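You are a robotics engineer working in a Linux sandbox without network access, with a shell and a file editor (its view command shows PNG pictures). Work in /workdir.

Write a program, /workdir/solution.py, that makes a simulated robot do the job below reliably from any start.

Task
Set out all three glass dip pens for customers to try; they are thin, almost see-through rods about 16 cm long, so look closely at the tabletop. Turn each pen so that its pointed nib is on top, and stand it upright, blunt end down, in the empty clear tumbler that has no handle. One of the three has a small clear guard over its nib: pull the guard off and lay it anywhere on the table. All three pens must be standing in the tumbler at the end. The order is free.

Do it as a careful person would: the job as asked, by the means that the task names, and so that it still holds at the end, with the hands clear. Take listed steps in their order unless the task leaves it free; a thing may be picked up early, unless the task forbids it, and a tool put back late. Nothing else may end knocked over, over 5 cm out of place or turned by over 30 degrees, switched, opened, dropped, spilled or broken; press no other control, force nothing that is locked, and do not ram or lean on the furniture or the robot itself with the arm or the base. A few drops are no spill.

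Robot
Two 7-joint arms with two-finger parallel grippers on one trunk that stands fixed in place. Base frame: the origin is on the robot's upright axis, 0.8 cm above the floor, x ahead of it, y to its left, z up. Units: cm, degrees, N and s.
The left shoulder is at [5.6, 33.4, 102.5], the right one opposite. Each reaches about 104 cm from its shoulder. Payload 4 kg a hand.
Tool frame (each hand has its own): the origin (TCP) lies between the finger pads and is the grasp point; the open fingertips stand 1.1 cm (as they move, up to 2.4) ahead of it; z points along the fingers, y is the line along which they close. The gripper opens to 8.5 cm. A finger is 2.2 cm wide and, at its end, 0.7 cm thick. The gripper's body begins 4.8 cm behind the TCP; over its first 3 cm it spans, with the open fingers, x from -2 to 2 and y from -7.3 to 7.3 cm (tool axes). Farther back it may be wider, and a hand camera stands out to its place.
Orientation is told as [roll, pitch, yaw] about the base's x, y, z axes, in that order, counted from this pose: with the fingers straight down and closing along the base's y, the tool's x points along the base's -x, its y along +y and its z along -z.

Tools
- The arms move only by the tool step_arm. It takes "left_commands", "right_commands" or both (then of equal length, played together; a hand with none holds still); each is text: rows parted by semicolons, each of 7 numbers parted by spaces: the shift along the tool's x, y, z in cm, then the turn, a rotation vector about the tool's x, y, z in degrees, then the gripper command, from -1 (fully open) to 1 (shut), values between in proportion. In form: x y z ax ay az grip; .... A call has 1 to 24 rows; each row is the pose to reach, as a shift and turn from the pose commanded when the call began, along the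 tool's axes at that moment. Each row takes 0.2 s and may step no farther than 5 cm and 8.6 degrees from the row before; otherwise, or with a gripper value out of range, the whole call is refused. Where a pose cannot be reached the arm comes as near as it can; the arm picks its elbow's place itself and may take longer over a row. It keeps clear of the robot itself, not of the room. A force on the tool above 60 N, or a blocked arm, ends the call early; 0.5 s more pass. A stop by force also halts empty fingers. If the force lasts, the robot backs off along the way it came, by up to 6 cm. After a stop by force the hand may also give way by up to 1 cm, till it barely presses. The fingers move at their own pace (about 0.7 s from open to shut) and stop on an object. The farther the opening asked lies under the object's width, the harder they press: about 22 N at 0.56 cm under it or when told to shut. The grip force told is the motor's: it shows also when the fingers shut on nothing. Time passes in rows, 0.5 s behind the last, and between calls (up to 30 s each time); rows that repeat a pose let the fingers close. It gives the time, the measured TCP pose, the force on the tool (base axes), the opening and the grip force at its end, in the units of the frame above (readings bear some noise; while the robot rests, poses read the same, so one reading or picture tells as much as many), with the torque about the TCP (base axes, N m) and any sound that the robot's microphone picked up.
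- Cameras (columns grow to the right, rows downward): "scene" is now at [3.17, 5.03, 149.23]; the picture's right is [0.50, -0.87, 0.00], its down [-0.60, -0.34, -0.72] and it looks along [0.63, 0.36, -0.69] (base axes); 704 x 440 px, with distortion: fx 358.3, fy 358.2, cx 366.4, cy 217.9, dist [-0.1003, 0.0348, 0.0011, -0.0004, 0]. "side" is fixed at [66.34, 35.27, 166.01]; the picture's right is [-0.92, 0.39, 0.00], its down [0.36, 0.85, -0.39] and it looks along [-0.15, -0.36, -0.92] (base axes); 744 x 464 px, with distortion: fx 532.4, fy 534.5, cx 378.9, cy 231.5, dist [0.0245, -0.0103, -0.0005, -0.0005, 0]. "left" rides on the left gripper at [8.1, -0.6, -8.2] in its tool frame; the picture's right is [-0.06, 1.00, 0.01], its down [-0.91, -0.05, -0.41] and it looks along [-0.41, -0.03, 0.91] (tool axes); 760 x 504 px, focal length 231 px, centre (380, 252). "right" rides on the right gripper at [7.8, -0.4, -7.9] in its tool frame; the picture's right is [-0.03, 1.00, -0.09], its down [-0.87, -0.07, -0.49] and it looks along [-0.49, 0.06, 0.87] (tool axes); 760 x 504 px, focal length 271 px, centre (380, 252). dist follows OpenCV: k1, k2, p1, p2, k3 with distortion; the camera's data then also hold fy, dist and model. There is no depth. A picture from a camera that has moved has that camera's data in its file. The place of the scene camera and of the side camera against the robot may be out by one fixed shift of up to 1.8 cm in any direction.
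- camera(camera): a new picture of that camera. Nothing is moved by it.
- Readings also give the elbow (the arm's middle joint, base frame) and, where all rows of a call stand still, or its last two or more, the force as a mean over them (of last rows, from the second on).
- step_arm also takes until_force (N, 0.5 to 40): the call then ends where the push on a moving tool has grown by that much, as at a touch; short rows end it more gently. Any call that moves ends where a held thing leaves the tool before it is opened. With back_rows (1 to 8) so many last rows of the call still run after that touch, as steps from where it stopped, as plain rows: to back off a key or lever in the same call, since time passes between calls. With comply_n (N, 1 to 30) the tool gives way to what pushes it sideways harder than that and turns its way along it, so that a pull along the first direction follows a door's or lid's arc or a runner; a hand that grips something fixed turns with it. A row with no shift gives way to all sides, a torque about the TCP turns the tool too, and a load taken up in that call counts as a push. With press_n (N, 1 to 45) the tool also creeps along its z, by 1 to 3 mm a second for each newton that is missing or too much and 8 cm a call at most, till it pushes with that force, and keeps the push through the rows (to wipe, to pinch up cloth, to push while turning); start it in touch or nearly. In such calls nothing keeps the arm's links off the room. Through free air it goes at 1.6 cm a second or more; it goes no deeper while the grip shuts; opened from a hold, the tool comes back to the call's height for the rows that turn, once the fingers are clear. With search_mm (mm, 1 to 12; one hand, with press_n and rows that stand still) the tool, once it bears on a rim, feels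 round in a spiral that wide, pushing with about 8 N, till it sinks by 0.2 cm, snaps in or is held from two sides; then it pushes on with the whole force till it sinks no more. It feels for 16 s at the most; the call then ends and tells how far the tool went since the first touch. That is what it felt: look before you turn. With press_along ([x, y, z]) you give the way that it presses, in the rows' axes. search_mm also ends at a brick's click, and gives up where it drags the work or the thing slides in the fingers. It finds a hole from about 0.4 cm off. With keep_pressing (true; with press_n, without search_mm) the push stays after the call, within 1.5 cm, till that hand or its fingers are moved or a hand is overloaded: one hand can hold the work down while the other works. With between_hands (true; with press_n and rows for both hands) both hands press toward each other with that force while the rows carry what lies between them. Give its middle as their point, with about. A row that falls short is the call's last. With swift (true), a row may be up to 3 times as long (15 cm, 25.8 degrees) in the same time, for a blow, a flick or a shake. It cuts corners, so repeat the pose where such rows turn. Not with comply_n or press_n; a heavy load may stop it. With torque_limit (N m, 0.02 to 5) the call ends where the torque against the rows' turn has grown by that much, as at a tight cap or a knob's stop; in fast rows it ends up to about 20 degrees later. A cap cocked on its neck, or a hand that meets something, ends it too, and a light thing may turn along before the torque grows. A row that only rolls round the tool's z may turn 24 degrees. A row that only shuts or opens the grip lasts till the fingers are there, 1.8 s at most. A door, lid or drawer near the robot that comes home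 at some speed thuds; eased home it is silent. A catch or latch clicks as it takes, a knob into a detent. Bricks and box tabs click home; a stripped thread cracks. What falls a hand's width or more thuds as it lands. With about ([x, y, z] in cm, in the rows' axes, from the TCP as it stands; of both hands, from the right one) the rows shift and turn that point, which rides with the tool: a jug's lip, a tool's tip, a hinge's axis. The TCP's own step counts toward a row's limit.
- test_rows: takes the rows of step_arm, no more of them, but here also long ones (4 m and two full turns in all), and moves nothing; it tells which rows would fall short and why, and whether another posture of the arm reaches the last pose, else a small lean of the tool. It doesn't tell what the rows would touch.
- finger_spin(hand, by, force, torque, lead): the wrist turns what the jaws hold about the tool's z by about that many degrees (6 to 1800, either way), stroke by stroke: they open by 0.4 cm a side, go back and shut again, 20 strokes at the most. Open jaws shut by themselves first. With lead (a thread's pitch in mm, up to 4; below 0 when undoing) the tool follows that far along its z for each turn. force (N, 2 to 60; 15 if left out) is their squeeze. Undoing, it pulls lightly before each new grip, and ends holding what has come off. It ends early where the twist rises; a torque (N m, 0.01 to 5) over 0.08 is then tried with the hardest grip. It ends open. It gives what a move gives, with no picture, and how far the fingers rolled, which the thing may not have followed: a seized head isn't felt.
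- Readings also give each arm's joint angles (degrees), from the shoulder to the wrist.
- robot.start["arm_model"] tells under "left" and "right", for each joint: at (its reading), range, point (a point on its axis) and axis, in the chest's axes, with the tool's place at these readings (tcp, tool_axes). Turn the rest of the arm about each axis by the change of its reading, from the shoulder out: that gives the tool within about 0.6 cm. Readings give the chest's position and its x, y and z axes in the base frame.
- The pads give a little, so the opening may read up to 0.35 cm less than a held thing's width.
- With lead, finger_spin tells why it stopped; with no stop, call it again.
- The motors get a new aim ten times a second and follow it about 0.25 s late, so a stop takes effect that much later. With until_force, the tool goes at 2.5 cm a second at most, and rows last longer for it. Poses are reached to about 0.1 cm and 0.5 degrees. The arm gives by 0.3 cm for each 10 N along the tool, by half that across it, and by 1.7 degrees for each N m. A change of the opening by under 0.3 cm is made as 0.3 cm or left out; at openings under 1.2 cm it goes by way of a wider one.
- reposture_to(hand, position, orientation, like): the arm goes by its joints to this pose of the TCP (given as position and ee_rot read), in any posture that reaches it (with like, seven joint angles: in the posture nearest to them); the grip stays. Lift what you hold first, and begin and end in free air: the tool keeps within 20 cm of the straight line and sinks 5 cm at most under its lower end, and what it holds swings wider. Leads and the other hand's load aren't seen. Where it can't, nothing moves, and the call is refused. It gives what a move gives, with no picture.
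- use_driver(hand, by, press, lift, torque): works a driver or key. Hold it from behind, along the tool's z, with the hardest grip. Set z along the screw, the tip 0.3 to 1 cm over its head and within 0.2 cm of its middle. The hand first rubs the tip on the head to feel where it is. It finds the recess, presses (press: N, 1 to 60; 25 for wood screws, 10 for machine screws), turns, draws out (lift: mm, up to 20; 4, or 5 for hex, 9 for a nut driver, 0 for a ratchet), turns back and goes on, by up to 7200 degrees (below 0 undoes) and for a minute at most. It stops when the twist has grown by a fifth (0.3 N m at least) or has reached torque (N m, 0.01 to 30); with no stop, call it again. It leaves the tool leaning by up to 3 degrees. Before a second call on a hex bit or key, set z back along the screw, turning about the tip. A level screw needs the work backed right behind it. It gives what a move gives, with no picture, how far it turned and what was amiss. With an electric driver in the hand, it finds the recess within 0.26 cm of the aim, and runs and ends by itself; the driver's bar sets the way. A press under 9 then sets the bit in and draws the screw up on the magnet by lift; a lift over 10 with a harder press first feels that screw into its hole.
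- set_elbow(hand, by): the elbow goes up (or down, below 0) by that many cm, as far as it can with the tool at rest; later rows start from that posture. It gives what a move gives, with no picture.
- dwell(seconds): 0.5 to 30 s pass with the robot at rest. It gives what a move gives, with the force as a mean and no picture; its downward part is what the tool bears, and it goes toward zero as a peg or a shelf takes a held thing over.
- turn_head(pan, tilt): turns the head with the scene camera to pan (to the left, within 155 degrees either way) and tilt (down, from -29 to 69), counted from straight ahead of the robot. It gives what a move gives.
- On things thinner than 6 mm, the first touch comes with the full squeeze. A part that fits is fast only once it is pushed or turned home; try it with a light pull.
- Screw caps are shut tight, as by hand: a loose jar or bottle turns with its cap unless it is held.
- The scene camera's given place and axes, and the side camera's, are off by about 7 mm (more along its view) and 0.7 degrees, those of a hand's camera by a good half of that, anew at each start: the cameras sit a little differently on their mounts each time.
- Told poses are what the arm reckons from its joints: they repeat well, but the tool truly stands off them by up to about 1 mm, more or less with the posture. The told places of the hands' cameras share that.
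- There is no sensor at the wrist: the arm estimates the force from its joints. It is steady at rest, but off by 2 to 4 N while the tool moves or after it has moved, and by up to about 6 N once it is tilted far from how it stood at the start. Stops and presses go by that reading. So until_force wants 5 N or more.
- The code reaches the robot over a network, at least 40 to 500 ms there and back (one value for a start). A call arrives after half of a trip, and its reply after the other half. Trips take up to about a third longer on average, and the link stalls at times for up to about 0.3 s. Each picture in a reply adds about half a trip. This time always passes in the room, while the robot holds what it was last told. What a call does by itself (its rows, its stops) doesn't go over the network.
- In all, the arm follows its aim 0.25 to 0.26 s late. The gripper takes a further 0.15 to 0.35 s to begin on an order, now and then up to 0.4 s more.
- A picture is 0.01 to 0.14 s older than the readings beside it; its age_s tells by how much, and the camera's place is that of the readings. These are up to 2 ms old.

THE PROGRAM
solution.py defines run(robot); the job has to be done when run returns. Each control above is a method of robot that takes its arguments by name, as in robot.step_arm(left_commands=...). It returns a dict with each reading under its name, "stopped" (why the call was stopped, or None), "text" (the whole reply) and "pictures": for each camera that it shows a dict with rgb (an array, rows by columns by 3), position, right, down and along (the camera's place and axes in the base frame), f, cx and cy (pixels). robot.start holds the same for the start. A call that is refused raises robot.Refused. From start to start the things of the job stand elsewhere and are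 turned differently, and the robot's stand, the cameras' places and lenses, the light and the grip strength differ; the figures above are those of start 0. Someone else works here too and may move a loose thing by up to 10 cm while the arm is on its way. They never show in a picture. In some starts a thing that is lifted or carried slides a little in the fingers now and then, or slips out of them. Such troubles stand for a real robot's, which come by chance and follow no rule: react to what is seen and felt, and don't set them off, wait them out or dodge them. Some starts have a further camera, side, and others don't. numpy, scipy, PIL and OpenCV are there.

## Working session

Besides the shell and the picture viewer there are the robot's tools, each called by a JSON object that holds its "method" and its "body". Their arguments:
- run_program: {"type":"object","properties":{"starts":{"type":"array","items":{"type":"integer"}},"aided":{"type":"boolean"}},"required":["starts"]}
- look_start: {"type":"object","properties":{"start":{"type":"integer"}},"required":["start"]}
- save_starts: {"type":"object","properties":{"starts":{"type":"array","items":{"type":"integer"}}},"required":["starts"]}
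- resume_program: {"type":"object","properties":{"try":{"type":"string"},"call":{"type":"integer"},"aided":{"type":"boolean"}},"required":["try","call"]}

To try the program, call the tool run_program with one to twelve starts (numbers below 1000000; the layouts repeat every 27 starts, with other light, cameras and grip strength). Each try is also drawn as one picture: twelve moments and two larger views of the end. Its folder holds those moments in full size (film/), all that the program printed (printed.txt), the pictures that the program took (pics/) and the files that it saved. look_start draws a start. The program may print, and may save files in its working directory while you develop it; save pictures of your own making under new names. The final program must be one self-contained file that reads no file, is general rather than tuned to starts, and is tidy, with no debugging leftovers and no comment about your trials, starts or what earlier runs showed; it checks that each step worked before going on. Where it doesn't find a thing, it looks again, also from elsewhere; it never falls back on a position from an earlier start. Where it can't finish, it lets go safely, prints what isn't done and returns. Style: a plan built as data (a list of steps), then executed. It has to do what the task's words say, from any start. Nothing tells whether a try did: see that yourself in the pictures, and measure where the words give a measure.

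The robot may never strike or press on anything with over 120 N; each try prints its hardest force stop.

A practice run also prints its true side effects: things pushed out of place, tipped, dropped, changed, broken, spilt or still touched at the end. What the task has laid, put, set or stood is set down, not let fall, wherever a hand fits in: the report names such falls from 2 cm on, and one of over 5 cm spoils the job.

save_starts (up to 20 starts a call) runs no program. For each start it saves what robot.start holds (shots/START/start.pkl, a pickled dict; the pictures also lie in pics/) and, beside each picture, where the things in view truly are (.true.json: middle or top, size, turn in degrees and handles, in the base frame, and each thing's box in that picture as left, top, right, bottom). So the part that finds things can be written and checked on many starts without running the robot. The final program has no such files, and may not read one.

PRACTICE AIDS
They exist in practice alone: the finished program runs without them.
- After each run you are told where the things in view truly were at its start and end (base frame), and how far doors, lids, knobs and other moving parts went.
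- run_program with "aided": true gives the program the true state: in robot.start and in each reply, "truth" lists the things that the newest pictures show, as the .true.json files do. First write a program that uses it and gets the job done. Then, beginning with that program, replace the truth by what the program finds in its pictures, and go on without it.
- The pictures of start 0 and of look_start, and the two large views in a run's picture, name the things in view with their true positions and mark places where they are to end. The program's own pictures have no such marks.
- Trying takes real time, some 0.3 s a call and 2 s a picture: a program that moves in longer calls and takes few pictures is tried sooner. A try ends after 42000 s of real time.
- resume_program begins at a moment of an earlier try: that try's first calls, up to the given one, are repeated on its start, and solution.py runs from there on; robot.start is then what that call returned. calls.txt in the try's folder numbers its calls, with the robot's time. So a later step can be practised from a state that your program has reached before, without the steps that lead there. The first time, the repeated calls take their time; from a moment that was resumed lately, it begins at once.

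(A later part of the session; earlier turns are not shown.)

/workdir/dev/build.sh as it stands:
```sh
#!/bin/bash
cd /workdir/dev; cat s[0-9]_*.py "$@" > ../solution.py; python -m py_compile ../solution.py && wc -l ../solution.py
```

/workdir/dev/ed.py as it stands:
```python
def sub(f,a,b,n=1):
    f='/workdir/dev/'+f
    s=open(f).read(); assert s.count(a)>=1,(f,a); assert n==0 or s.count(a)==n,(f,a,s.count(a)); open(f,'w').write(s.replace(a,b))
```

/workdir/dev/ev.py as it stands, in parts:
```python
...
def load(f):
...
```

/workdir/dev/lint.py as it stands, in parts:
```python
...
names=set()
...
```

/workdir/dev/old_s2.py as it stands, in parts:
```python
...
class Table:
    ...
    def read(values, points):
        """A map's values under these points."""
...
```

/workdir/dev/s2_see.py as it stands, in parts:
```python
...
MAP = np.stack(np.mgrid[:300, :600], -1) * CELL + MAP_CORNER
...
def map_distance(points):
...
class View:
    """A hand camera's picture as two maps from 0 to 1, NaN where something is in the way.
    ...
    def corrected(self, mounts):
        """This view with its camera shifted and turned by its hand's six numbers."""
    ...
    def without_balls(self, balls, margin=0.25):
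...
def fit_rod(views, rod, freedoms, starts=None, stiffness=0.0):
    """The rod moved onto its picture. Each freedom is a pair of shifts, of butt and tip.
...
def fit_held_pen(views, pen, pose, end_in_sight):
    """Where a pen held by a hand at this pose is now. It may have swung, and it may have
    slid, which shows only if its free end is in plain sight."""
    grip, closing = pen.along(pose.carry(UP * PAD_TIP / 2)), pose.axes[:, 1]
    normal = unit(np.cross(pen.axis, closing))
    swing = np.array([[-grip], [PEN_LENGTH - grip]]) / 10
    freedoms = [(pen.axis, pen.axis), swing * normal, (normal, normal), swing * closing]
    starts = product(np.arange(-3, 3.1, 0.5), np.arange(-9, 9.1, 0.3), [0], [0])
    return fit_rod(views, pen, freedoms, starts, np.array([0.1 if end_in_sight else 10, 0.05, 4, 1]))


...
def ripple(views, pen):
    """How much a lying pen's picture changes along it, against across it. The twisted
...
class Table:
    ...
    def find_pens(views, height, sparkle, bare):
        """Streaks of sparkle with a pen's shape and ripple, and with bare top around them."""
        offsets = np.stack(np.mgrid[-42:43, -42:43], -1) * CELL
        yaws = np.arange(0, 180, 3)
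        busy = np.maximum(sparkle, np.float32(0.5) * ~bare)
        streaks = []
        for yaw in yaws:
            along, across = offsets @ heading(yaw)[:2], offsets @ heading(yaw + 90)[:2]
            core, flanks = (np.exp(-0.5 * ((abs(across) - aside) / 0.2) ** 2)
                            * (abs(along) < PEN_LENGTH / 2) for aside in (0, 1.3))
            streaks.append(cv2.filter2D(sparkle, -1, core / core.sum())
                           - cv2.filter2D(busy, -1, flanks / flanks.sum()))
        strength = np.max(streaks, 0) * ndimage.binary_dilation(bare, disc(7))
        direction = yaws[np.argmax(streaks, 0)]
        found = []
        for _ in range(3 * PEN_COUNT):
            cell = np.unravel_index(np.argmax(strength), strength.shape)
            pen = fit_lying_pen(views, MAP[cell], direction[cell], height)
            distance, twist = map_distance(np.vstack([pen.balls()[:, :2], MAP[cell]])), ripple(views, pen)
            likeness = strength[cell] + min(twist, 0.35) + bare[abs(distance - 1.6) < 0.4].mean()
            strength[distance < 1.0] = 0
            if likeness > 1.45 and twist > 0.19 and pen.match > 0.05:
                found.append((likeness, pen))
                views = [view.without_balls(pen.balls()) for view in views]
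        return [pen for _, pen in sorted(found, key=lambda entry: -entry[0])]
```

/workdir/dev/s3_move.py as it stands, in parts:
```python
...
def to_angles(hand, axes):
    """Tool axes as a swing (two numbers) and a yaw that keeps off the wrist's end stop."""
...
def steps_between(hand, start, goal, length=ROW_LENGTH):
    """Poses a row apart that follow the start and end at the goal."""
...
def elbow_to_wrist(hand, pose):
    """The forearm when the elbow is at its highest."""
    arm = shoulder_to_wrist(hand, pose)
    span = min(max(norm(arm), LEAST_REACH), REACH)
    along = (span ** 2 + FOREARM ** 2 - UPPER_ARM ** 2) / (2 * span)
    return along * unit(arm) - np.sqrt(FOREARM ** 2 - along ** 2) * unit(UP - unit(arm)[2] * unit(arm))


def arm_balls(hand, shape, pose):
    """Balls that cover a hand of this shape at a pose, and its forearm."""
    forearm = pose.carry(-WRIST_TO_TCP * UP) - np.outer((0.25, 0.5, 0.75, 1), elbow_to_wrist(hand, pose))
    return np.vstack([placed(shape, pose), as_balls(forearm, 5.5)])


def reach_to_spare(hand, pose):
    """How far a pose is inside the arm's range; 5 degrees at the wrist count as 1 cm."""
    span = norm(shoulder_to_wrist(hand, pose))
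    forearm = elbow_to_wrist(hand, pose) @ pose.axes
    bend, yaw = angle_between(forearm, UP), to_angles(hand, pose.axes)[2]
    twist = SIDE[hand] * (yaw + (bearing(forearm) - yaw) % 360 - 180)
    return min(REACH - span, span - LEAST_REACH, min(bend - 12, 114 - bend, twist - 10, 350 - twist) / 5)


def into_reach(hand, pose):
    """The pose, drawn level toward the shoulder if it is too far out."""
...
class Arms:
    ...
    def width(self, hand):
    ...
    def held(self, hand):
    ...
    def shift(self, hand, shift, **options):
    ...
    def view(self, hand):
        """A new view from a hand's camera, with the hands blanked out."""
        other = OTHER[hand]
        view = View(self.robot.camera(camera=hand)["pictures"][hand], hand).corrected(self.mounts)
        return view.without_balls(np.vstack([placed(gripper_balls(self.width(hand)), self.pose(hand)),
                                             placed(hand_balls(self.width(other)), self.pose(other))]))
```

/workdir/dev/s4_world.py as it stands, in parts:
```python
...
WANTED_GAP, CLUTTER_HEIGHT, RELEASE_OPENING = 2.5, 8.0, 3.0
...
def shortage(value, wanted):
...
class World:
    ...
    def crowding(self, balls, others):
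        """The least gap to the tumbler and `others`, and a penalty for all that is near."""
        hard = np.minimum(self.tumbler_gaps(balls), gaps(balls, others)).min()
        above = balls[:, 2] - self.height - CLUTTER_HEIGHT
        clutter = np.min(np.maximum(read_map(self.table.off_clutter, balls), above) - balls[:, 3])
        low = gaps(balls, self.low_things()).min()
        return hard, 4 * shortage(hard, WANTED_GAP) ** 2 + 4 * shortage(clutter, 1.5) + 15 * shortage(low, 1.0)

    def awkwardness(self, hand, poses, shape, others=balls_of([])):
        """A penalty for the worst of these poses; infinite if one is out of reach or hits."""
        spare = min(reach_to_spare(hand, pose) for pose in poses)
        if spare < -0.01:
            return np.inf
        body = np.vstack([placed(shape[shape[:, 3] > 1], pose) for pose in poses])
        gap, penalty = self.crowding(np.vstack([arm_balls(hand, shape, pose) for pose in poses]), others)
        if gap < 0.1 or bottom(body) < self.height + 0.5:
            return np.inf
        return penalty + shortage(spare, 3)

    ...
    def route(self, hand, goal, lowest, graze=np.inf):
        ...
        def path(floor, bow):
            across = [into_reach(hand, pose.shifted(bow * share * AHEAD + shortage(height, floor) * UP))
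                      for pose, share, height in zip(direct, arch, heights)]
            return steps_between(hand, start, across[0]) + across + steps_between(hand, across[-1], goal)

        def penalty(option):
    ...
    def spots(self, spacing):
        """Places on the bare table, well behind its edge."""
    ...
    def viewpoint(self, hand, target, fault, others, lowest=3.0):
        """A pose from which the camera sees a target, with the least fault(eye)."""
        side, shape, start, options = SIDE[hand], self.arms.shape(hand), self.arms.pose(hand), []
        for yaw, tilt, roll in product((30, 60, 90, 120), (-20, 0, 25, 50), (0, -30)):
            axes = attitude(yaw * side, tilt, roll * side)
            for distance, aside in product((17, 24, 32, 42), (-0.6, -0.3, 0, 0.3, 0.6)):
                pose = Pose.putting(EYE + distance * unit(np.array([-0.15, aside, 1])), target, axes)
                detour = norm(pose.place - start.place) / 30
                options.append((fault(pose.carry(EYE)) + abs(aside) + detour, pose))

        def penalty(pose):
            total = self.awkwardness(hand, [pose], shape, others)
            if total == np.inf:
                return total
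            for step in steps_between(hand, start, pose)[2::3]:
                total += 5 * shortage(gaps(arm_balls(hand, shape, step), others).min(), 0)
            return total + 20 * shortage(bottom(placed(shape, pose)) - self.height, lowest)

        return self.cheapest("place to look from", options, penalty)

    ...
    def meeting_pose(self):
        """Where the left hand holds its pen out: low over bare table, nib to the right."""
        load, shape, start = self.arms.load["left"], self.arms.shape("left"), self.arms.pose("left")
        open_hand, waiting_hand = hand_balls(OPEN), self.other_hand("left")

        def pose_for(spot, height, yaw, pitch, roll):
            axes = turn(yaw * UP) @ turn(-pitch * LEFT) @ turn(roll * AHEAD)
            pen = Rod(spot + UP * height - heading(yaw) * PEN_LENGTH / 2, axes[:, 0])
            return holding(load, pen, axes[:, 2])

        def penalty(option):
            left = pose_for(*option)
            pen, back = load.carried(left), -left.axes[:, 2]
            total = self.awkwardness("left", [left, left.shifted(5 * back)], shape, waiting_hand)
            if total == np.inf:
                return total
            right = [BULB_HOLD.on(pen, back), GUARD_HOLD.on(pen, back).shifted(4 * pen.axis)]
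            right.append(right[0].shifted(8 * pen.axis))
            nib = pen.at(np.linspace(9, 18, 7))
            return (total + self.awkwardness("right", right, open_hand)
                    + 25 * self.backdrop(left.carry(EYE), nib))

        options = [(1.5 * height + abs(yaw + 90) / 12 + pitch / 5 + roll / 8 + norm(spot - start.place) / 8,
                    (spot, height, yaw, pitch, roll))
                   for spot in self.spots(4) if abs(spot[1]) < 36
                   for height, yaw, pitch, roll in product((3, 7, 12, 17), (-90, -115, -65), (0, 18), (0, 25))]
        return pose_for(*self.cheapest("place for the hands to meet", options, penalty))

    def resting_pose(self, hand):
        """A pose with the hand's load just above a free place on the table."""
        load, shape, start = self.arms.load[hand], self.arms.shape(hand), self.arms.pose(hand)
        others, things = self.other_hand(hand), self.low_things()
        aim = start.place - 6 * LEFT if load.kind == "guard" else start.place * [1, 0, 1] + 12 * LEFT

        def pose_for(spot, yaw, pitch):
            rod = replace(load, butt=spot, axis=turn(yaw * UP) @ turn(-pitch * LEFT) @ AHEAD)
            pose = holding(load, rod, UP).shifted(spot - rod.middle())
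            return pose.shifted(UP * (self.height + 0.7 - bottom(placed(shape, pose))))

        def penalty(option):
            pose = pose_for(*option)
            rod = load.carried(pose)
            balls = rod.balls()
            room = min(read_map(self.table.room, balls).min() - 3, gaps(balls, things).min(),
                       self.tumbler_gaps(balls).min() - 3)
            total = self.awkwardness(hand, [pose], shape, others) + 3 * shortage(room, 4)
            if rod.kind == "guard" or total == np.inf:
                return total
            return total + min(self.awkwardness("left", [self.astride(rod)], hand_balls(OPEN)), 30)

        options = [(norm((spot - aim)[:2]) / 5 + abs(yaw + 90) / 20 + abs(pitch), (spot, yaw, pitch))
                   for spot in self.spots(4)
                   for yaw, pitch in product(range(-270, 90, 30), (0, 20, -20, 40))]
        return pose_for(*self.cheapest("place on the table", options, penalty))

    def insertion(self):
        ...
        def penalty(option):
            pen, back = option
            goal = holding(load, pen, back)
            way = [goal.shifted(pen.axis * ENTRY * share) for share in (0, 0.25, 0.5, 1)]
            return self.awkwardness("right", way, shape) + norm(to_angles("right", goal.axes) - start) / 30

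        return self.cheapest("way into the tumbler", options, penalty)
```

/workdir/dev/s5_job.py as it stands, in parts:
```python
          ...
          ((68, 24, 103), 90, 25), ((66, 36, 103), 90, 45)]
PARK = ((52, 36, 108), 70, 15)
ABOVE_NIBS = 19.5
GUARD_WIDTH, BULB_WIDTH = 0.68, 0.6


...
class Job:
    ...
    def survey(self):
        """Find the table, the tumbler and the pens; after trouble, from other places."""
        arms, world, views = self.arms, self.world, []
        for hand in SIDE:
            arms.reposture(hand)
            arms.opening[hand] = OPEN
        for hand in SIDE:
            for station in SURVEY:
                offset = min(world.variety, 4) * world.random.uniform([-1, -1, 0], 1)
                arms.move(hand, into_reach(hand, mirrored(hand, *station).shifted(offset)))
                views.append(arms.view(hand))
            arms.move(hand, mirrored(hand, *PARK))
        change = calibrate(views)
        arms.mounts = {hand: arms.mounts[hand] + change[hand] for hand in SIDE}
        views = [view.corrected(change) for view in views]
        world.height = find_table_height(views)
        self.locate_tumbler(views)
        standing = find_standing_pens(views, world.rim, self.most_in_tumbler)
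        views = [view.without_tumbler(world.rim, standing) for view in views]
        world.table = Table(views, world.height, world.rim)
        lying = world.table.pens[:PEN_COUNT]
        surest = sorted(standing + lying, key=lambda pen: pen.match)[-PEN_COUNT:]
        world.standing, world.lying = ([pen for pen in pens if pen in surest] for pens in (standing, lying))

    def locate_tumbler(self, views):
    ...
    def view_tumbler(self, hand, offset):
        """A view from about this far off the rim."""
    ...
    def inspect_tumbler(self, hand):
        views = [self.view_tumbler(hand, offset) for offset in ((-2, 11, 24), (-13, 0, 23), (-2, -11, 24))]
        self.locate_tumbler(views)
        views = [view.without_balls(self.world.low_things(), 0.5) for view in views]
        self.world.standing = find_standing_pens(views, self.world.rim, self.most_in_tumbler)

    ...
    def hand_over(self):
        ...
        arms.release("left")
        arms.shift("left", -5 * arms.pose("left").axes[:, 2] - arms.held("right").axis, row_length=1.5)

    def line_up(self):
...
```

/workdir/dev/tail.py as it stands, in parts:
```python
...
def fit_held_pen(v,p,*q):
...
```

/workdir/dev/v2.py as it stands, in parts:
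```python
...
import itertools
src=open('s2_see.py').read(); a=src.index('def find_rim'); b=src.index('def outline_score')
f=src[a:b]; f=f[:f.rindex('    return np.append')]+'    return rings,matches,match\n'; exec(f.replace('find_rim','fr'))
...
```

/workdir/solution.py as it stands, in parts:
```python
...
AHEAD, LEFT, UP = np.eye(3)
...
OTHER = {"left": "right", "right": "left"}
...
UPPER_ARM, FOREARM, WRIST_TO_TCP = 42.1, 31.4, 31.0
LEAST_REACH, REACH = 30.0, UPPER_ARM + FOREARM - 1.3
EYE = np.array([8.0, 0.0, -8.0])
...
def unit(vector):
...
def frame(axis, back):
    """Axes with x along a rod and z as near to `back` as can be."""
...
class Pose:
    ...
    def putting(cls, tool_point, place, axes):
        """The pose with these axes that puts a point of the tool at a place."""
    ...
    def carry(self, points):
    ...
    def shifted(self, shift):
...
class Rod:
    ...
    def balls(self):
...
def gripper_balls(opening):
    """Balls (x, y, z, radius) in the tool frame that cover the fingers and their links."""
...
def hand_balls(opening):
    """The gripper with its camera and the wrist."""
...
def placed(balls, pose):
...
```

```bash
cd /workdir/dev; mkdir -p bak; cp s[1-5]_*.py bak/; python u7.py "range(1,17)" rest > /tmp/before.txt 2>&1; python - <<'E'
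from ed import sub
sub('s2_see.py','''    return fit_rod(views, pen, freedoms, starts, np.array([0.1 if end_in_sight else 10, 0.05, 4, 1]))
''','''    stiffness = np.array([0.1 if end_in_sight else 10, 0.05, 4, 1])
    return fit_rod(views, pen, freedoms, starts, stiffness)
''')
sub('s2_see.py','''            distance, twist = map_distance(np.vstack([pen.balls()[:, :2], MAP[cell]])), ripple(views, pen)
''','''            distance = map_distance(np.vstack([pen.balls()[:, :2], MAP[cell]]))
            twist = ripple(views, pen)
''')
sub('s3_move.py','''    return along * unit(arm) - np.sqrt(FOREARM ** 2 - along ** 2) * unit(UP - unit(arm)[2] * unit(arm))
''','''    return frame(unit(arm), UP) @ [along, 0, -np.sqrt(FOREARM ** 2 - along ** 2)]
''')
sub('s3_move.py','''    forearm = pose.carry(-WRIST_TO_TCP * UP) - np.outer((0.25, 0.5, 0.75, 1), elbow_to_wrist(hand, pose))
''','''    wrist = pose.carry(-WRIST_TO_TCP * UP)
    forearm = wrist - np.outer((0.25, 0.5, 0.75, 1), elbow_to_wrist(hand, pose))
''')
sub('s3_move.py','''    return min(REACH - span, span - LEAST_REACH, min(bend - 12, 114 - bend, twist - 10, 350 - twist) / 5)
''','''    at_wrist = min(bend - 12, 114 - bend, twist - 10, 350 - twist)
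    return min(REACH - span, span - LEAST_REACH, at_wrist / 5)
''')
sub('s3_move.py','''        other = OTHER[hand]
        view = View(self.robot.camera(camera=hand)["pictures"][hand], hand).corrected(self.mounts)
        return view.without_balls(np.vstack([placed(gripper_balls(self.width(hand)), self.pose(hand)),
                                             placed(hand_balls(self.width(other)), self.pose(other))]))
''','''        view = View(self.robot.camera(camera=hand)["pictures"][hand], hand).corrected(self.mounts)
        own = placed(gripper_balls(self.width(hand)), self.pose(hand))
        other = placed(hand_balls(self.width(OTHER[hand])), self.pose(OTHER[hand]))
        return view.without_balls(np.vstack([own, other]))
''')
sub('s4_world.py','''        return hard, 4 * shortage(hard, WANTED_GAP) ** 2 + 4 * shortage(clutter, 1.5) + 15 * shortage(low, 1.0)
''','''        return hard, (4 * shortage(hard, WANTED_GAP) ** 2 + 4 * shortage(clutter, 1.5)
                      + 15 * shortage(low, 1.0))
''')
sub('s4_world.py','''        gap, penalty = self.crowding(np.vstack([arm_balls(hand, shape, pose) for pose in poses]), others)
''','''        arm = np.vstack([arm_balls(hand, shape, pose) for pose in poses])
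        gap, penalty = self.crowding(arm, others)
''')
sub('s4_world.py','''            across = [into_reach(hand, pose.shifted(bow * share * AHEAD + shortage(height, floor) * UP))
                      for pose, share, height in zip(direct, arch, heights)]
            return steps_between(hand, start, across[0]) + across + steps_between(hand, across[-1], goal)
''','''            across = [into_reach(hand, pose.shifted([bow * share, 0, shortage(height, floor)]))
                      for pose, share, height in zip(direct, arch, heights)]
            return (steps_between(hand, start, across[0]) + across
                    + steps_between(hand, across[-1], goal))
''')
sub('s4_world.py','''                pose = Pose.putting(EYE + distance * unit(np.array([-0.15, aside, 1])), target, axes)
''','''                sight = distance * unit(np.array([-0.15, aside, 1]))
                pose = Pose.putting(EYE + sight, target, axes)
''')
sub('s4_world.py','''        options = [(1.5 * height + abs(yaw + 90) / 12 + pitch / 5 + roll / 8 + norm(spot - start.place) / 8,
                    (spot, height, yaw, pitch, roll))
                   for spot in self.spots(4) if abs(spot[1]) < 36
                   for height, yaw, pitch, roll in product((3, 7, 12, 17), (-90, -115, -65), (0, 18), (0, 25))]
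''','''        spots, options = [spot for spot in self.spots(4) if abs(spot[1]) < 36], []
        for option in product(spots, (3, 7, 12, 17), (-90, -115, -65), (0, 18), (0, 25)):
            spot, height, yaw, pitch, roll = option
            skew = abs(yaw + 90) / 12 + pitch / 5 + roll / 8
            options.append((1.5 * height + skew + norm(spot - start.place) / 8, option))
''')
sub('s4_world.py','''        aim = start.place - 6 * LEFT if load.kind == "guard" else start.place * [1, 0, 1] + 12 * LEFT
''','''        x, y, _ = start.place
        aim = (x, y - 6) if load.kind == "guard" else (x, 12)
''')
sub('s4_world.py','''        options = [(norm((spot - aim)[:2]) / 5 + abs(yaw + 90) / 20 + abs(pitch), (spot, yaw, pitch))
''','''        options = [(norm(spot[:2] - aim) / 5 + abs(yaw + 90) / 20 + abs(pitch), (spot, yaw, pitch))
''')
sub('s4_world.py','''            return self.awkwardness("right", way, shape) + norm(to_angles("right", goal.axes) - start) / 30
''','''            detour = norm(to_angles("right", goal.axes) - start) / 30
            return self.awkwardness("right", way, shape) + detour
''')
sub('s5_job.py','''        world.standing, world.lying = ([pen for pen in pens if pen in surest] for pens in (standing, lying))
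''','''        world.standing = [pen for pen in standing if pen in surest]
        world.lying = [pen for pen in lying if pen in surest]
''')
sub('s5_job.py','''        views = [self.view_tumbler(hand, offset) for offset in ((-2, 11, 24), (-13, 0, 23), (-2, -11, 24))]
''','''        views = [self.view_tumbler(hand, offset) for offset in AROUND_TUMBLER]
''')
sub('s5_job.py','''PARK = ((52, 36, 108), 70, 15)
''','''PARK = ((52, 36, 108), 70, 15)

AROUND_TUMBLER = [(-2, 11, 24), (-13, 0, 23), (-2, -11, 24)]
''')
sub('s5_job.py','''        arms.shift("left", -5 * arms.pose("left").axes[:, 2] - arms.held("right").axis, row_length=1.5)
''','''        away = -5 * arms.pose("left").axes[:, 2] - arms.held("right").axis
        arms.shift("left", away, row_length=1.5)
''')
s=open('s5_job.py').read().rstrip()+'\n'; open('s5_job.py','w').write(s)
E
./build.sh; awk 'length>100{print FILENAME":"FNR": "$0}' ../solution.py; python lint.py; python u7.py "range(1,17)" rest > /tmp/after.txt 2>&1; wc -l /tmp/after.txt; diff <(sed 's/{.*//' /tmp/before.txt | sort) <(sed 's/{.*//' /tmp/after.txt | sort); grep -n -B3 "^# -----" ../solution.py; ./build.sh tail.py
```

```text
1356 ../solution.py
../solution.py:1150:         fits = [fit_held_pen(views, replace(arms.held(hand), kind=kind), arms.pose(hand), hand == "left")
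once: ['run']
64 /tmp/after.txt
40-RIM_RADIUS, RIM_HEIGHT, TUMBLER_DEPTH = 3.38, 8.4, 7.2
41-
42-
43:# ---------------------------------------------------------------- geometry
--
196-    return best
197-
198-
199:# ---------------------------------------------------------------- seeing
--
550-        return [pen for _, pen in sorted(found, key=lambda entry: -entry[0])]
551-
552-
553:# ---------------------------------------------------------------- moving
--
715-        return view.without_balls(np.vstack([own, other]))
716-
717-
718:# ---------------------------------------------------------------- choosing poses
--
1007-        return self.cheapest("way into the tumbler", options, penalty)
1008-
1009-
1010:# ---------------------------------------------------------------- the steps
--
1268-        self.world.variety = 0
1269-
1270-
1271:# ---------------------------------------------------------------- the plan
1417 ../solution.py
```

```bash
cd /workdir/dev; python - <<'E'
from ed import sub
sub('s5_job.py','''        fits = [fit_held_pen(views, replace(arms.held(hand), kind=kind), arms.pose(hand), hand == "left")
                for kind in odds]
''','''        guesses = [replace(arms.held(hand), kind=kind) for kind in odds]
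        fits = [fit_held_pen(views, guess, arms.pose(hand), hand == "left") for guess in guesses]
''')
E
./build.sh tail.py
```

```text
1417 ../solution.py
```

{"method": "run_program", "body": {"starts": [64,65,66,67,68,69,70,81,83,84,85,86]}}

```text
start 64: the program ran to its end; ended at 307 s after 169 calls; force stops 0; side effects: none; picture: runs/020_start64/film.png
truly, at the start (base frame, cm): glass pen middle [66.4, 14.6, 81.3], turned 180.0 degrees; rinse glass middle [72.2, -18.2, 85.1], turned 109.0 degrees; glass pen middle [62.4, 14.6, 81.3], turned 180.0 degrees; glass pen middle [70.4, 14.6, 81.3], turned 180.0 degrees
truly, at the end (base frame, cm): glass pen middle [72.9, -20.2, 88.4], turned -173.0 degrees; rinse glass middle [72.2, -18.2, 85.1], turned 109.0 degrees; glass pen middle [74.9, -16.9, 89.8], turned -117.0 degrees; glass pen middle [70.5, -19.5, 88.5], turned 172.0 degrees; pen box middle [77.2, 35.1, 82.6], turned -90.0 degrees; pen box middle [77.3, 39.6, 82.6], turned -90.0 degrees; pen box lid middle [77.2, 35.1, 81.9], turned -90.0 degrees; pen box lid middle [77.3, 39.6, 81.9], turned -90.0 degrees; pen box middle [77.6, 44.1, 82.6], turned -90.0 degrees; pen box lid middle [77.6, 44.1, 81.9], turned -90.0 degrees; pen box middle [77.1, 48.8, 82.6], turned -90.0 degrees; pen box lid middle [77.1, 48.8, 81.9], turned -90.0 degrees; pen box middle [77.5, 53.9, 82.6], turned -94.0 degrees; pen box lid middle [77.5, 53.9, 81.9], turned -94.0 degrees; maple letter set middle [72.7, 61.1, 83.0], turned -91.0 degrees; maple letter set middle [72.7, 61.1, 82.2], turned -92.0 degrees
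truly, parts that move: ink pad lid turns from 0 (shut) to 120 (open) degrees: -0 at the start, -0 to -0 on the way, -0 at the end; top stock unit drawer slides from 0 (shut) to 515 (open) mm: 0 at the start, 0 to 0 on the way, 0 at the end; second stock unit drawer slides from 0 (shut) to 515 (open) mm: 0 at the start, 0 to 0 on the way, 0 at the end; bath timer dial turns from 0 (shut) to 180 (open) degrees: 0 at the start, 0 to 0 on the way, 0 at the end; bath start key slides from 0 (shut) to 3 (open) mm: -0 at the start, -0 to -0 on the way, -0 at the end; parcel scale tare button slides from 0 (shut) to 2 (open) mm: -0 at the start, -0 to -0 on the way, -0 at the end; printer power switch slides from 0 (shut) to 10 (open) mm: 0 at the start, 0 to 0 on the way, 0 at the end
169 All three pens stand in the tumbler.

start 65: the program ran to its end; ended at 335 s after 175 calls; force stops 0; side effects: none; picture: runs/020_start65/film.png
truly, at the start (base frame, cm): glass pen middle [64.0, 13.3, 81.3], turned -178.0 degrees; rinse glass middle [64.4, -33.0, 85.1], turned -38.0 degrees; glass pen middle [60.0, 13.2, 81.3], turned -178.0 degrees; glass pen middle [68.0, 13.5, 81.3], turned -178.0 degrees; nib guard middle [64.2, 6.0, 81.5], turned -178.0 degrees
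truly, at the end (base frame, cm): glass pen middle [65.0, -35.0, 88.5], turned 178.0 degrees; rinse glass middle [64.4, -33.0, 85.1], turned -38.0 degrees; glass pen middle [62.9, -34.6, 88.5], turned 123.0 degrees; glass pen middle [62.8, -31.7, 88.5], turned -160.0 degrees; pen box middle [74.0, 34.2, 82.6], turned -88.0 degrees; pen box middle [74.0, 38.7, 82.6], turned -88.0 degrees; pen box lid middle [74.0, 34.2, 81.9], turned -88.0 degrees; pen box lid middle [74.0, 38.7, 81.9], turned -88.0 degrees; pen box middle [74.1, 43.2, 82.6], turned -88.0 degrees; pen box lid middle [74.1, 43.2, 81.9], turned -88.0 degrees; pen box middle [73.4, 47.9, 82.6], turned -88.0 degrees; pen box lid middle [73.4, 47.9, 81.9], turned -88.0 degrees; pen box middle [73.6, 53.1, 82.6], turned -92.0 degrees; pen box lid middle [73.6, 53.1, 81.9], turned -92.0 degrees; maple letter set middle [68.6, 60.1, 83.0], turned -89.0 degrees; maple letter set middle [68.9, 60.0, 82.6], turned -89.0 degrees
truly, parts that move: ink pad lid turns from 0 (shut) to 120 (open) degrees: -0 at the start, -0 to -0 on the way, -0 at the end; parcel scale tare button slides from 0 (shut) to 2 (open) mm: -0 at the start, -0 to -0 on the way, -0 at the end; top stock unit drawer slides from 0 (shut) to 515 (open) mm: 0 at the start, 0 to 0 on the way, 0 at the end; second stock unit drawer slides from 0 (shut) to 515 (open) mm: 0 at the start, 0 to 0 on the way, 0 at the end
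175 All three pens stand in the tumbler.

start 66: the program ran to its end; ended at 367 s after 174 calls; force stops 0; side effects: none; picture: runs/020_start66/film.png
truly, at the start (base frame, cm): glass pen middle [63.0, 16.3, 80.6], turned -175.0 degrees; rinse glass middle [71.0, -34.0, 84.4], turned -115.0 degrees; glass pen middle [59.0, 15.9, 80.6], turned -175.0 degrees; glass pen middle [67.0, 16.7, 80.6], turned -175.0 degrees
truly, at the end (base frame, cm): glass pen middle [70.8, -36.0, 87.7], turned 147.0 degrees; rinse glass middle [71.0, -34.0, 84.4], turned -115.0 degrees; glass pen middle [73.6, -33.5, 88.4], turned -112.0 degrees; glass pen middle [68.9, -33.7, 87.7], turned 178.0 degrees; pen box middle [71.8, 37.7, 81.9], turned -85.0 degrees; pen box middle [71.5, 42.2, 81.9], turned -85.0 degrees; pen box lid middle [71.8, 37.7, 81.2], turned -85.0 degrees; pen box lid middle [71.5, 42.2, 81.2], turned -85.0 degrees; pen box middle [71.4, 46.7, 81.9], turned -85.0 degrees; pen box lid middle [71.4, 46.7, 81.2], turned -85.0 degrees; pen box middle [70.4, 51.4, 81.9], turned -85.0 degrees; pen box lid middle [70.4, 51.4, 81.2], turned -85.0 degrees; pen box middle [70.4, 56.5, 81.9], turned -89.0 degrees; pen box lid middle [70.4, 56.5, 81.2], turned -89.0 degrees; price card middle [82.8, 49.9, 88.6], turned -85.0 degrees; maple letter set middle [64.9, 63.2, 82.1], turned -86.0 degrees
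truly, parts that move: top stock unit drawer slides from 0 (shut) to 515 (open) mm: 0 at the start, 0 to 0 on the way, 0 at the end; ink pad lid turns from 0 (shut) to 120 (open) degrees: -0 at the start, -0 to -0 on the way, -0 at the end; parcel scale tare button slides from 0 (shut) to 2 (open) mm: -0 at the start, -0 to -0 on the way, -0 at the end; top supply unit drawer slides from 0 (shut) to 515 (open) mm: 0 at the start, 0 to 0 on the way, 0 at the end; second stock unit drawer slides from 0 (shut) to 515 (open) mm: 0 at the start, 0 to 0 on the way, 0 at the end; print key slides from 0 (shut) to 3 (open) mm: -0 at the start, -0 to -0 on the way, -0 at the end; printer power switch slides from 0 (shut) to 10 (open) mm: 0 at the start, 0 to 0 on the way, 0 at the end
174 All three pens stand in the tumbler.

start 67: the program ran to its end; ended at 284 s after 171 calls; force stops 0; side effects: none; picture: runs/020_start67/film.png
truly, at the start (base frame, cm): glass pen middle [64.4, 11.9, 81.0], turned 179.0 degrees; rinse glass middle [62.1, -2.4, 84.8], turned -176.0 degrees; glass pen middle [60.4, 12.0, 81.0], turned 179.0 degrees; glass pen middle [68.4, 11.8, 81.0], turned 179.0 degrees; nib guard middle [64.3, 4.6, 81.2], turned 179.0 degrees
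truly, at the end (base frame, cm): glass pen middle [62.6, -4.4, 88.2], turned -176.0 degrees; rinse glass middle [62.1, -2.4, 84.8], turned -176.0 degrees; glass pen middle [60.4, -3.6, 88.2], turned -146.0 degrees; glass pen middle [60.8, -0.9, 88.2], turned -127.0 degrees; pen box middle [75.8, 36.7, 82.3], turned -91.0 degrees; pen box middle [75.7, 31.1, 82.3], turned -90.0 degrees; pen box middle [76.2, 41.2, 82.3], turned -91.0 degrees; pen box lid middle [75.8, 36.7, 81.6], turned -91.0 degrees; pen box lid middle [75.7, 31.1, 81.6], turned -90.0 degrees; pen box lid middle [76.2, 41.2, 81.6], turned -91.0 degrees; pen box middle [75.8, 45.9, 82.3], turned -91.0 degrees; pen box lid middle [75.8, 45.9, 81.6], turned -91.0 degrees; pen box middle [76.3, 51.0, 82.3], turned -95.0 degrees; maple letter set middle [71.7, 58.3, 82.7], turned -92.0 degrees; pen box lid middle [76.3, 51.0, 81.6], turned -95.0 degrees; nib guard middle [74.0, -17.6, 81.1], turned -180.0 degrees
truly, parts that move: ink pad lid turns from 0 (shut) to 120 (open) degrees: -0 at the start, -0 to -0 on the way, -0 at the end; parcel scale tare button slides from 0 (shut) to 2 (open) mm: -0 at the start, -0 to -0 on the way, -0 at the end; top stock unit drawer slides from 0 (shut) to 515 (open) mm: 0 at the start, 0 to 0 on the way, 0 at the end; second stock unit drawer slides from 0 (shut) to 515 (open) mm: 0 at the start, 0 to 0 on the way, 0 at the end
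171 All three pens stand in the tumbler.

start 68: the program ran to its end; ended at 299 s after 169 calls; force stops 0; side effects: none; picture: runs/020_start68/film.png
truly, at the start (base frame, cm): glass pen middle [67.3, 5.0, 81.3], turned 175.0 degrees; rinse glass middle [65.2, -18.4, 85.1], turned 69.0 degrees; glass pen middle [63.3, 5.3, 81.3], turned 175.0 degrees; glass pen middle [71.3, 4.6, 81.3], turned 175.0 degrees
truly, at the end (base frame, cm): glass pen middle [65.4, -20.4, 88.4], turned 175.0 degrees; rinse glass middle [65.2, -18.4, 85.1], turned 69.0 degrees; glass pen middle [63.3, -19.3, 88.5], turned 111.0 degrees; glass pen middle [64.2, -16.6, 88.4], turned -168.0 degrees; price card middle [68.8, 58.8, 83.8], turned -91.0 degrees; pen box middle [80.9, 38.2, 82.6], turned -95.0 degrees; maple letter set middle [77.7, 50.8, 83.0], turned -96.0 degrees; pen box middle [81.1, 33.4, 82.6], turned -95.0 degrees; pen box middle [80.4, 29.0, 82.6], turned -95.0 degrees; maple letter set middle [78.0, 50.7, 82.6], turned -96.0 degrees; maple letter set middle [77.6, 50.8, 82.2], turned -97.0 degrees; pen box lid middle [80.9, 38.2, 81.9], turned -95.0 degrees; pen box middle [79.2, 23.5, 82.6], turned -100.0 degrees; pen box lid middle [81.1, 33.4, 81.9], turned -95.0 degrees; pen box lid middle [80.4, 29.0, 81.9], turned -95.0 degrees; maple letter set middle [77.6, 50.8, 81.8], turned -96.0 degrees
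truly, parts that move: ink pad lid turns from 0 (shut) to 120 (open) degrees: -0 at the start, -0 to -0 on the way, -0 at the end; top stock unit drawer slides from 0 (shut) to 515 (open) mm: 0 at the start, 0 to 0 on the way, 0 at the end; second stock unit drawer slides from 0 (shut) to 515 (open) mm: 0 at the start, 0 to 0 on the way, 0 at the end; bath start key slides from 0 (shut) to 3 (open) mm: -0 at the start, -0 to -0 on the way, -0 at the end
169 All three pens stand in the tumbler.

start 69: the program ran to its end; ended at 329 s after 171 calls; force stops 0; side effects: none; picture: runs/020_start69/film.png
truly, at the start (base frame, cm): glass pen middle [67.2, 10.6, 80.1], turned 173.0 degrees; rinse glass middle [78.3, -23.1, 83.9], turned 81.0 degrees; glass pen middle [63.2, 11.1, 80.1], turned 173.0 degrees; glass pen middle [71.2, 10.1, 80.1], turned 173.0 degrees
truly, at the end (base frame, cm): glass pen middle [76.6, -24.4, 87.2], turned 171.0 degrees; rinse glass middle [78.3, -23.1, 83.9], turned 81.0 degrees; glass pen middle [76.9, -21.6, 87.2], turned -148.0 degrees; glass pen middle [78.5, -25.2, 87.2], turned -167.0 degrees; pen box middle [80.4, 29.6, 81.4], turned -97.0 degrees; pen box middle [81.1, 34.1, 81.4], turned -97.0 degrees; pen box lid middle [80.4, 29.6, 80.7], turned -97.0 degrees; pen box lid middle [81.1, 34.1, 80.7], turned -97.0 degrees; pen box middle [81.9, 38.5, 81.4], turned -97.0 degrees; pen box lid middle [81.9, 38.5, 80.7], turned -97.0 degrees; pen box middle [82.0, 43.3, 81.4], turned -97.0 degrees; pen box lid middle [82.0, 43.3, 80.7], turned -97.0 degrees; price card middle [70.6, 64.4, 82.5], turned -93.0 degrees; maple letter set middle [79.1, 56.0, 81.7], turned -98.0 degrees; pen box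 middle [83.0, 48.3, 81.4], turned -101.0 degrees; maple letter set middle [79.1, 56.0, 81.0], turned -99.0 degrees
truly, parts that move: ink pad lid turns from 0 (shut) to 120 (open) degrees: -0 at the start, -0 to -0 on the way, -0 at the end; parcel scale tare button slides from 0 (shut) to 2 (open) mm: -0 at the start, -0 to -0 on the way, -0 at the end; top stock unit drawer slides from 0 (shut) to 515 (open) mm: 0 at the start, 0 to 0 on the way, 0 at the end; second stock unit drawer slides from 0 (shut) to 515 (open) mm: 0 at the start, 0 to 0 on the way, 0 at the end; bath start key slides from 0 (shut) to 3 (open) mm: -0 at the start, -0 to -0 on the way, -0 at the end; bath timer dial turns from 0 (shut) to 180 (open) degrees: 0 at the start, 0 to 0 on the way, 0 at the end; printer power switch slides from 0 (shut) to 10 (open) mm: 0 at the start, 0 to 0 on the way, 0 at the end; print key slides from 0 (shut) to 3 (open) mm: -0 at the start, -0 to -0 on the way, -0 at the end
171 All three pens stand in the tumbler.

start 70: the program ran to its end; ended at 305 s after 169 calls; force stops 0; side effects: none; picture: runs/020_start70/film.png
truly, at the start (base frame, cm): glass pen middle [61.1, 14.5, 79.8], turned 180.0 degrees; rinse glass middle [71.1, 8.4, 83.6], turned 147.0 degrees; glass pen middle [57.1, 14.6, 79.8], turned 180.0 degrees; glass pen middle [65.1, 14.5, 79.8], turned 180.0 degrees; nib guard middle [61.0, 7.2, 80.0], turned 180.0 degrees
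truly, at the end (base frame, cm): glass pen middle [72.7, 7.1, 87.0], turned -178.0 degrees; rinse glass middle [71.1, 8.4, 83.6], turned 147.0 degrees; glass pen middle [69.1, 8.6, 87.0], turned -110.0 degrees; glass pen middle [70.5, 6.3, 87.0], turned -120.0 degrees; pen box middle [72.1, 34.9, 81.1], turned -90.0 degrees; pen box middle [72.2, 39.5, 81.1], turned -90.0 degrees; pen box lid middle [72.1, 34.9, 80.4], turned -90.0 degrees; pen box lid middle [72.2, 39.5, 80.4], turned -90.0 degrees; pen box middle [72.6, 43.9, 81.1], turned -90.0 degrees; pen box lid middle [72.6, 43.9, 80.4], turned -90.0 degrees; pen box middle [72.1, 48.7, 81.1], turned -90.0 degrees; pen box lid middle [72.1, 48.7, 80.4], turned -90.0 degrees; pen box middle [72.6, 53.8, 81.1], turned -94.0 degrees; pen box lid middle [72.6, 53.8, 80.4], turned -94.0 degrees; price card middle [84.2, 45.9, 87.8], turned -90.0 degrees; maple letter set middle [67.8, 61.0, 81.5], turned -91.0 degrees
truly, parts that move: ink pad lid turns from 0 (shut) to 120 (open) degrees: -0 at the start, -0 to -0 on the way, -0 at the end; parcel scale tare button slides from 0 (shut) to 2 (open) mm: -0 at the start, -0 to -0 on the way, -0 at the end; top stock unit drawer slides from 0 (shut) to 515 (open) mm: 0 at the start, 0 to 0 on the way, 0 at the end; second stock unit drawer slides from 0 (shut) to 515 (open) mm: 0 at the start, 0 to 0 on the way, 0 at the end
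169 All three pens stand in the tumbler.

start 81: the program ran to its end; ended at 335 s after 178 calls; force stops 0; side effects: none; picture: runs/020_start81/film.png
truly, at the start (base frame, cm): glass pen middle [64.9, 19.5, 79.6], turned -175.0 degrees; rinse glass middle [73.3, 4.0, 83.5], turned 171.0 degrees; glass pen middle [60.9, 19.1, 79.6], turned -175.0 degrees; glass pen middle [68.9, 19.9, 79.6], turned -175.0 degrees; nib guard middle [65.6, 12.2, 79.9], turned -175.0 degrees
truly, at the end (base frame, cm): glass pen middle [74.0, 2.0, 86.8], turned -166.0 degrees; rinse glass middle [73.3, 4.0, 83.5], turned 171.0 degrees; glass pen middle [71.5, 5.1, 86.8], turned -24.0 degrees; glass pen middle [71.6, 2.7, 86.9], turned -102.0 degrees; nib guard middle [70.0, -29.6, 79.7], turned 180.0 degrees; pen box middle [73.7, 40.7, 81.0], turned -85.0 degrees; pen box lid middle [73.7, 40.7, 80.3], turned -85.0 degrees; pen box middle [73.4, 45.4, 81.0], turned -85.0 degrees; pen box lid middle [73.4, 45.4, 80.3], turned -85.0 degrees; pen box middle [73.3, 49.9, 81.0], turned -85.0 degrees; pen box lid middle [73.3, 49.9, 80.3], turned -85.0 degrees; pen box middle [72.3, 54.6, 81.0], turned -85.0 degrees; pen box lid middle [72.3, 54.6, 80.3], turned -85.0 degrees; pen box middle [72.2, 59.7, 81.0], turned -89.0 degrees; pen box lid middle [72.2, 59.7, 80.3], turned -89.0 degrees; price card middle [84.7, 53.0, 87.7], turned -85.0 degrees
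truly, parts that move: top stock unit drawer slides from 0 (shut) to 515 (open) mm: 0 at the start, 0 to 0 on the way, 0 at the end; ink pad lid turns from 0 (shut) to 120 (open) degrees: -0 at the start, -0 to -0 on the way, -0 at the end; parcel scale tare button slides from 0 (shut) to 2 (open) mm: -0 at the start, -0 to -0 on the way, -0 at the end; cupboard door turns from 0 (shut) to 108 (open) degrees: 0 at the start, 0 to 0 on the way, 0 at the end; second stock unit drawer slides from 0 (shut) to 515 (open) mm: 0 at the start, 0 to 0 on the way, 0 at the end; bath start key slides from 0 (shut) to 3 (open) mm: -0 at the start, -0 to -0 on the way, -0 at the end; bath timer dial turns from 0 (shut) to 180 (open) degrees: 0 at the start, 0 to 0 on the way, 0 at the end; printer power switch slides from 0 (shut) to 10 (open) mm: 0 at the start, 0 to 0 on the way, 0 at the end
178 All three pens stand in the tumbler.

start 83: the program ran to its end; ended at 314 s after 169 calls; force stops 0; side effects: none; picture: runs/020_start83/film.png
truly, at the start (base frame, cm): glass pen middle [65.0, 25.0, 80.3], turned -174.0 degrees; rinse glass middle [66.0, -19.2, 84.1], turned 101.0 degrees; glass pen middle [61.0, 24.6, 80.3], turned -174.0 degrees; glass pen middle [68.9, 25.4, 80.3], turned -174.0 degrees; nib guard middle [65.7, 17.7, 80.5], turned -174.0 degrees; pen box middle [73.6, 46.5, 81.6], turned -84.0 degrees; pen box lid middle [73.6, 46.5, 80.9], turned -84.0 degrees
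truly, at the end (base frame, cm): glass pen middle [66.4, -21.2, 87.4], turned -178.0 degrees; rinse glass middle [66.0, -19.1, 84.1], turned 101.0 degrees; glass pen middle [64.2, -20.3, 87.5], turned 163.0 degrees; glass pen middle [64.8, -17.5, 87.4], turned -103.0 degrees; pen box middle [73.6, 46.5, 81.6], turned -84.0 degrees; pen box lid middle [73.6, 46.5, 80.9], turned -84.0 degrees; pen box middle [73.2, 51.0, 81.6], turned -84.0 degrees; pen box lid middle [73.2, 51.0, 80.9], turned -84.0 degrees; pen box middle [73.1, 55.5, 81.6], turned -84.0 degrees; pen box lid middle [73.1, 55.5, 80.9], turned -84.0 degrees; pen box middle [72.0, 60.2, 81.6], turned -84.0 degrees; pen box lid middle [72.0, 60.2, 80.9], turned -84.0 degrees; price card middle [84.4, 58.8, 88.3], turned -84.0 degrees; nib guard middle [69.9, 6.4, 80.3], turned -180.0 degrees; pen box middle [71.9, 65.3, 81.6], turned -88.0 degrees; ink bottle cap middle [91.9, 50.8, 94.5], turned -74.0 degrees
truly, parts that move: ink pad lid turns from 0 (shut) to 120 (open) degrees: -0 at the start, -0 to -0 on the way, -0 at the end; parcel scale tare button slides from 0 (shut) to 2 (open) mm: -0 at the start, -0 to -0 on the way, -0 at the end; top stock unit drawer slides from 0 (shut) to 515 (open) mm: 0 at the start, 0 to 0 on the way, 0 at the end; second stock unit drawer slides from 0 (shut) to 515 (open) mm: 0 at the start, 0 to 0 on the way, 0 at the end
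169 All three pens stand in the tumbler.

start 84: the program ran to its end; ended at 296 s after 170 calls; force stops 0; side effects: none; picture: runs/020_start84/film.png
truly, at the start (base frame, cm): glass pen middle [67.0, 23.7, 80.3], turned -177.0 degrees; rinse glass middle [66.7, 7.1, 84.1], turned -156.0 degrees; glass pen middle [63.1, 23.5, 80.3], turned -177.0 degrees; glass pen middle [71.0, 24.0, 80.3], turned -177.0 degrees
truly, at the end (base frame, cm): glass pen middle [67.7, 5.3, 87.5], turned -163.0 degrees; rinse glass middle [66.7, 7.1, 84.1], turned -156.0 degrees; glass pen middle [64.8, 6.1, 87.5], turned -89.0 degrees; glass pen middle [68.5, 9.2, 88.2], turned -81.0 degrees; nib guard middle [70.0, -25.6, 80.4], turned -180.0 degrees; pen box middle [76.6, 44.8, 81.6], turned -87.0 degrees; pen box lid middle [76.6, 44.8, 80.9], turned -87.0 degrees; pen box middle [76.5, 49.3, 81.6], turned -87.0 degrees; pen box lid middle [76.5, 49.3, 80.9], turned -87.0 degrees; pen box middle [76.6, 53.8, 81.6], turned -87.0 degrees; pen box lid middle [76.6, 53.8, 80.9], turned -87.0 degrees; pen box middle [75.8, 58.5, 81.6], turned -87.0 degrees; pen box lid middle [75.8, 58.5, 80.9], turned -87.0 degrees
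truly, parts that move: ink pad lid turns from 0 (shut) to 120 (open) degrees: -0 at the start, -0 to -0 on the way, -0 at the end; parcel scale tare button slides from 0 (shut) to 2 (open) mm: -0 at the start, -0 to -0 on the way, -0 at the end; top stock unit drawer slides from 0 (shut) to 515 (open) mm: 0 at the start, 0 to 0 on the way, 0 at the end; cupboard door turns from 0 (shut) to 108 (open) degrees: 0 at the start, 0 to 0 on the way, 0 at the end; bath timer dial turns from 0 (shut) to 180 (open) degrees: 0 at the start, 0 to 0 on the way, 0 at the end; top supply unit drawer slides from 0 (shut) to 515 (open) mm: 0 at the start, 0 to 0 on the way, 0 at the end; bath start key slides from 0 (shut) to 3 (open) mm: -0 at the start, -0 to -0 on the way, -0 at the end; second stock unit drawer slides from 0 (shut) to 515 (open) mm: 0 at the start, 0 to 0 on the way, 0 at the end
170 All three pens stand in the tumbler.

start 85: the program ran to its end; ended at 304 s after 169 calls; force stops 0; side effects: none; picture: runs/020_start85/film.png
truly, at the start (base frame, cm): glass pen middle [66.1, 23.5, 80.4], turned -175.0 degrees; rinse glass middle [66.8, -0.1, 84.2], turned 164.0 degrees; glass pen middle [62.1, 23.1, 80.4], turned -175.0 degrees; glass pen middle [70.0, 23.8, 80.4], turned -175.0 degrees; pen box middle [75.0, 44.8, 81.7], turned -85.0 degrees; pen box lid middle [75.0, 44.8, 81.0], turned -85.0 degrees; pen box middle [74.8, 49.4, 81.7], turned -85.0 degrees; nib guard middle [66.7, 16.2, 80.6], turned -175.0 degrees; pen box lid middle [74.8, 49.4, 81.0], turned -85.0 degrees
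truly, at the end (base frame, cm): glass pen middle [66.7, -2.1, 87.5], turned -178.0 degrees; rinse glass middle [66.8, -0.1, 84.2], turned 164.0 degrees; glass pen middle [64.6, -0.3, 87.6], turned -135.0 degrees; glass pen middle [69.1, -0.1, 87.8], turned -90.0 degrees; pen box middle [75.0, 44.8, 81.7], turned -85.0 degrees; pen box lid middle [75.0, 44.8, 81.0], turned -85.0 degrees; pen box middle [74.8, 49.4, 81.7], turned -85.0 degrees; pen box lid middle [74.8, 49.4, 81.0], turned -85.0 degrees; pen box middle [74.7, 53.9, 81.7], turned -85.0 degrees; pen box lid middle [74.7, 53.9, 81.0], turned -85.0 degrees; pen box middle [73.7, 58.5, 81.7], turned -85.0 degrees; pen box lid middle [73.7, 58.5, 81.0], turned -85.0 degrees; pen box middle [73.7, 63.6, 81.7], turned -89.0 degrees; nib guard middle [74.1, -9.7, 80.5], turned -180.0 degrees; price card middle [86.1, 56.9, 88.4], turned -85.0 degrees; pen box lid middle [73.7, 63.6, 81.0], turned -89.0 degrees
truly, parts that move: ink pad lid turns from 0 (shut) to 120 (open) degrees: -0 at the start, -0 to -0 on the way, -0 at the end; parcel scale tare button slides from 0 (shut) to 2 (open) mm: -0 at the start, -0 to -0 on the way, -0 at the end; top stock unit drawer slides from 0 (shut) to 515 (open) mm: 0 at the start, 0 to 0 on the way, 0 at the end; bath timer dial turns from 0 (shut) to 180 (open) degrees: 0 at the start, 0 to 0 on the way, 0 at the end
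169 All three pens stand in the tumbler.

start 86: the program ran to its end; ended at 349 s after 178 calls; force stops 0; side effects: none; picture: runs/020_start86/film.png
truly, at the start (base frame, cm): glass pen middle [64.3, 14.6, 80.0], turned 180.0 degrees; rinse glass middle [61.6, -32.3, 83.8], turned 81.0 degrees; glass pen middle [60.3, 14.6, 80.0], turned 180.0 degrees; glass pen middle [68.3, 14.6, 80.0], turned 180.0 degrees
truly, at the end (base frame, cm): glass pen middle [62.2, -34.3, 87.2], turned -174.0 degrees; rinse glass middle [61.6, -32.3, 83.8], turned 81.0 degrees; glass pen middle [59.9, -33.5, 87.2], turned 174.0 degrees; glass pen middle [60.2, -30.8, 87.2], turned -159.0 degrees; pen box middle [74.8, 39.5, 81.3], turned -90.0 degrees; pen box middle [75.2, 35.0, 81.3], turned -90.0 degrees; pen box lid middle [74.8, 39.5, 80.6], turned -90.0 degrees; pen box lid middle [75.2, 35.0, 80.6], turned -90.0 degrees; pen box middle [75.7, 44.1, 81.3], turned -90.0 degrees; pen box lid middle [75.7, 44.1, 80.6], turned -90.0 degrees; pen box middle [75.1, 48.8, 81.3], turned -90.0 degrees; pen box lid middle [75.1, 48.8, 80.6], turned -90.0 degrees; pen box middle [75.6, 53.9, 81.3], turned -94.0 degrees; pen box lid middle [75.6, 53.9, 80.6], turned -94.0 degrees; nib guard middle [66.1, -9.8, 80.1], turned -180.0 degrees; maple letter set middle [70.8, 61.1, 81.6], turned -91.0 degrees
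truly, parts that move: ink pad lid turns from 0 (shut) to 120 (open) degrees: -0 at the start, -0 to -0 on the way, -0 at the end; top stock unit drawer slides from 0 (shut) to 515 (open) mm: 0 at the start, 0 to 0 on the way, 0 at the end; second stock unit drawer slides from 0 (shut) to 515 (open) mm: 0 at the start, 0 to 0 on the way, 0 at the end; parcel scale tare button slides from 0 (shut) to 2 (open) mm: -0 at the start, -0 to -0 on the way, -0 at the end
158 Could not stand it in the tumbler: the left hand fell 3.9 cm short.
178 All three pens stand in the tumbler.
```

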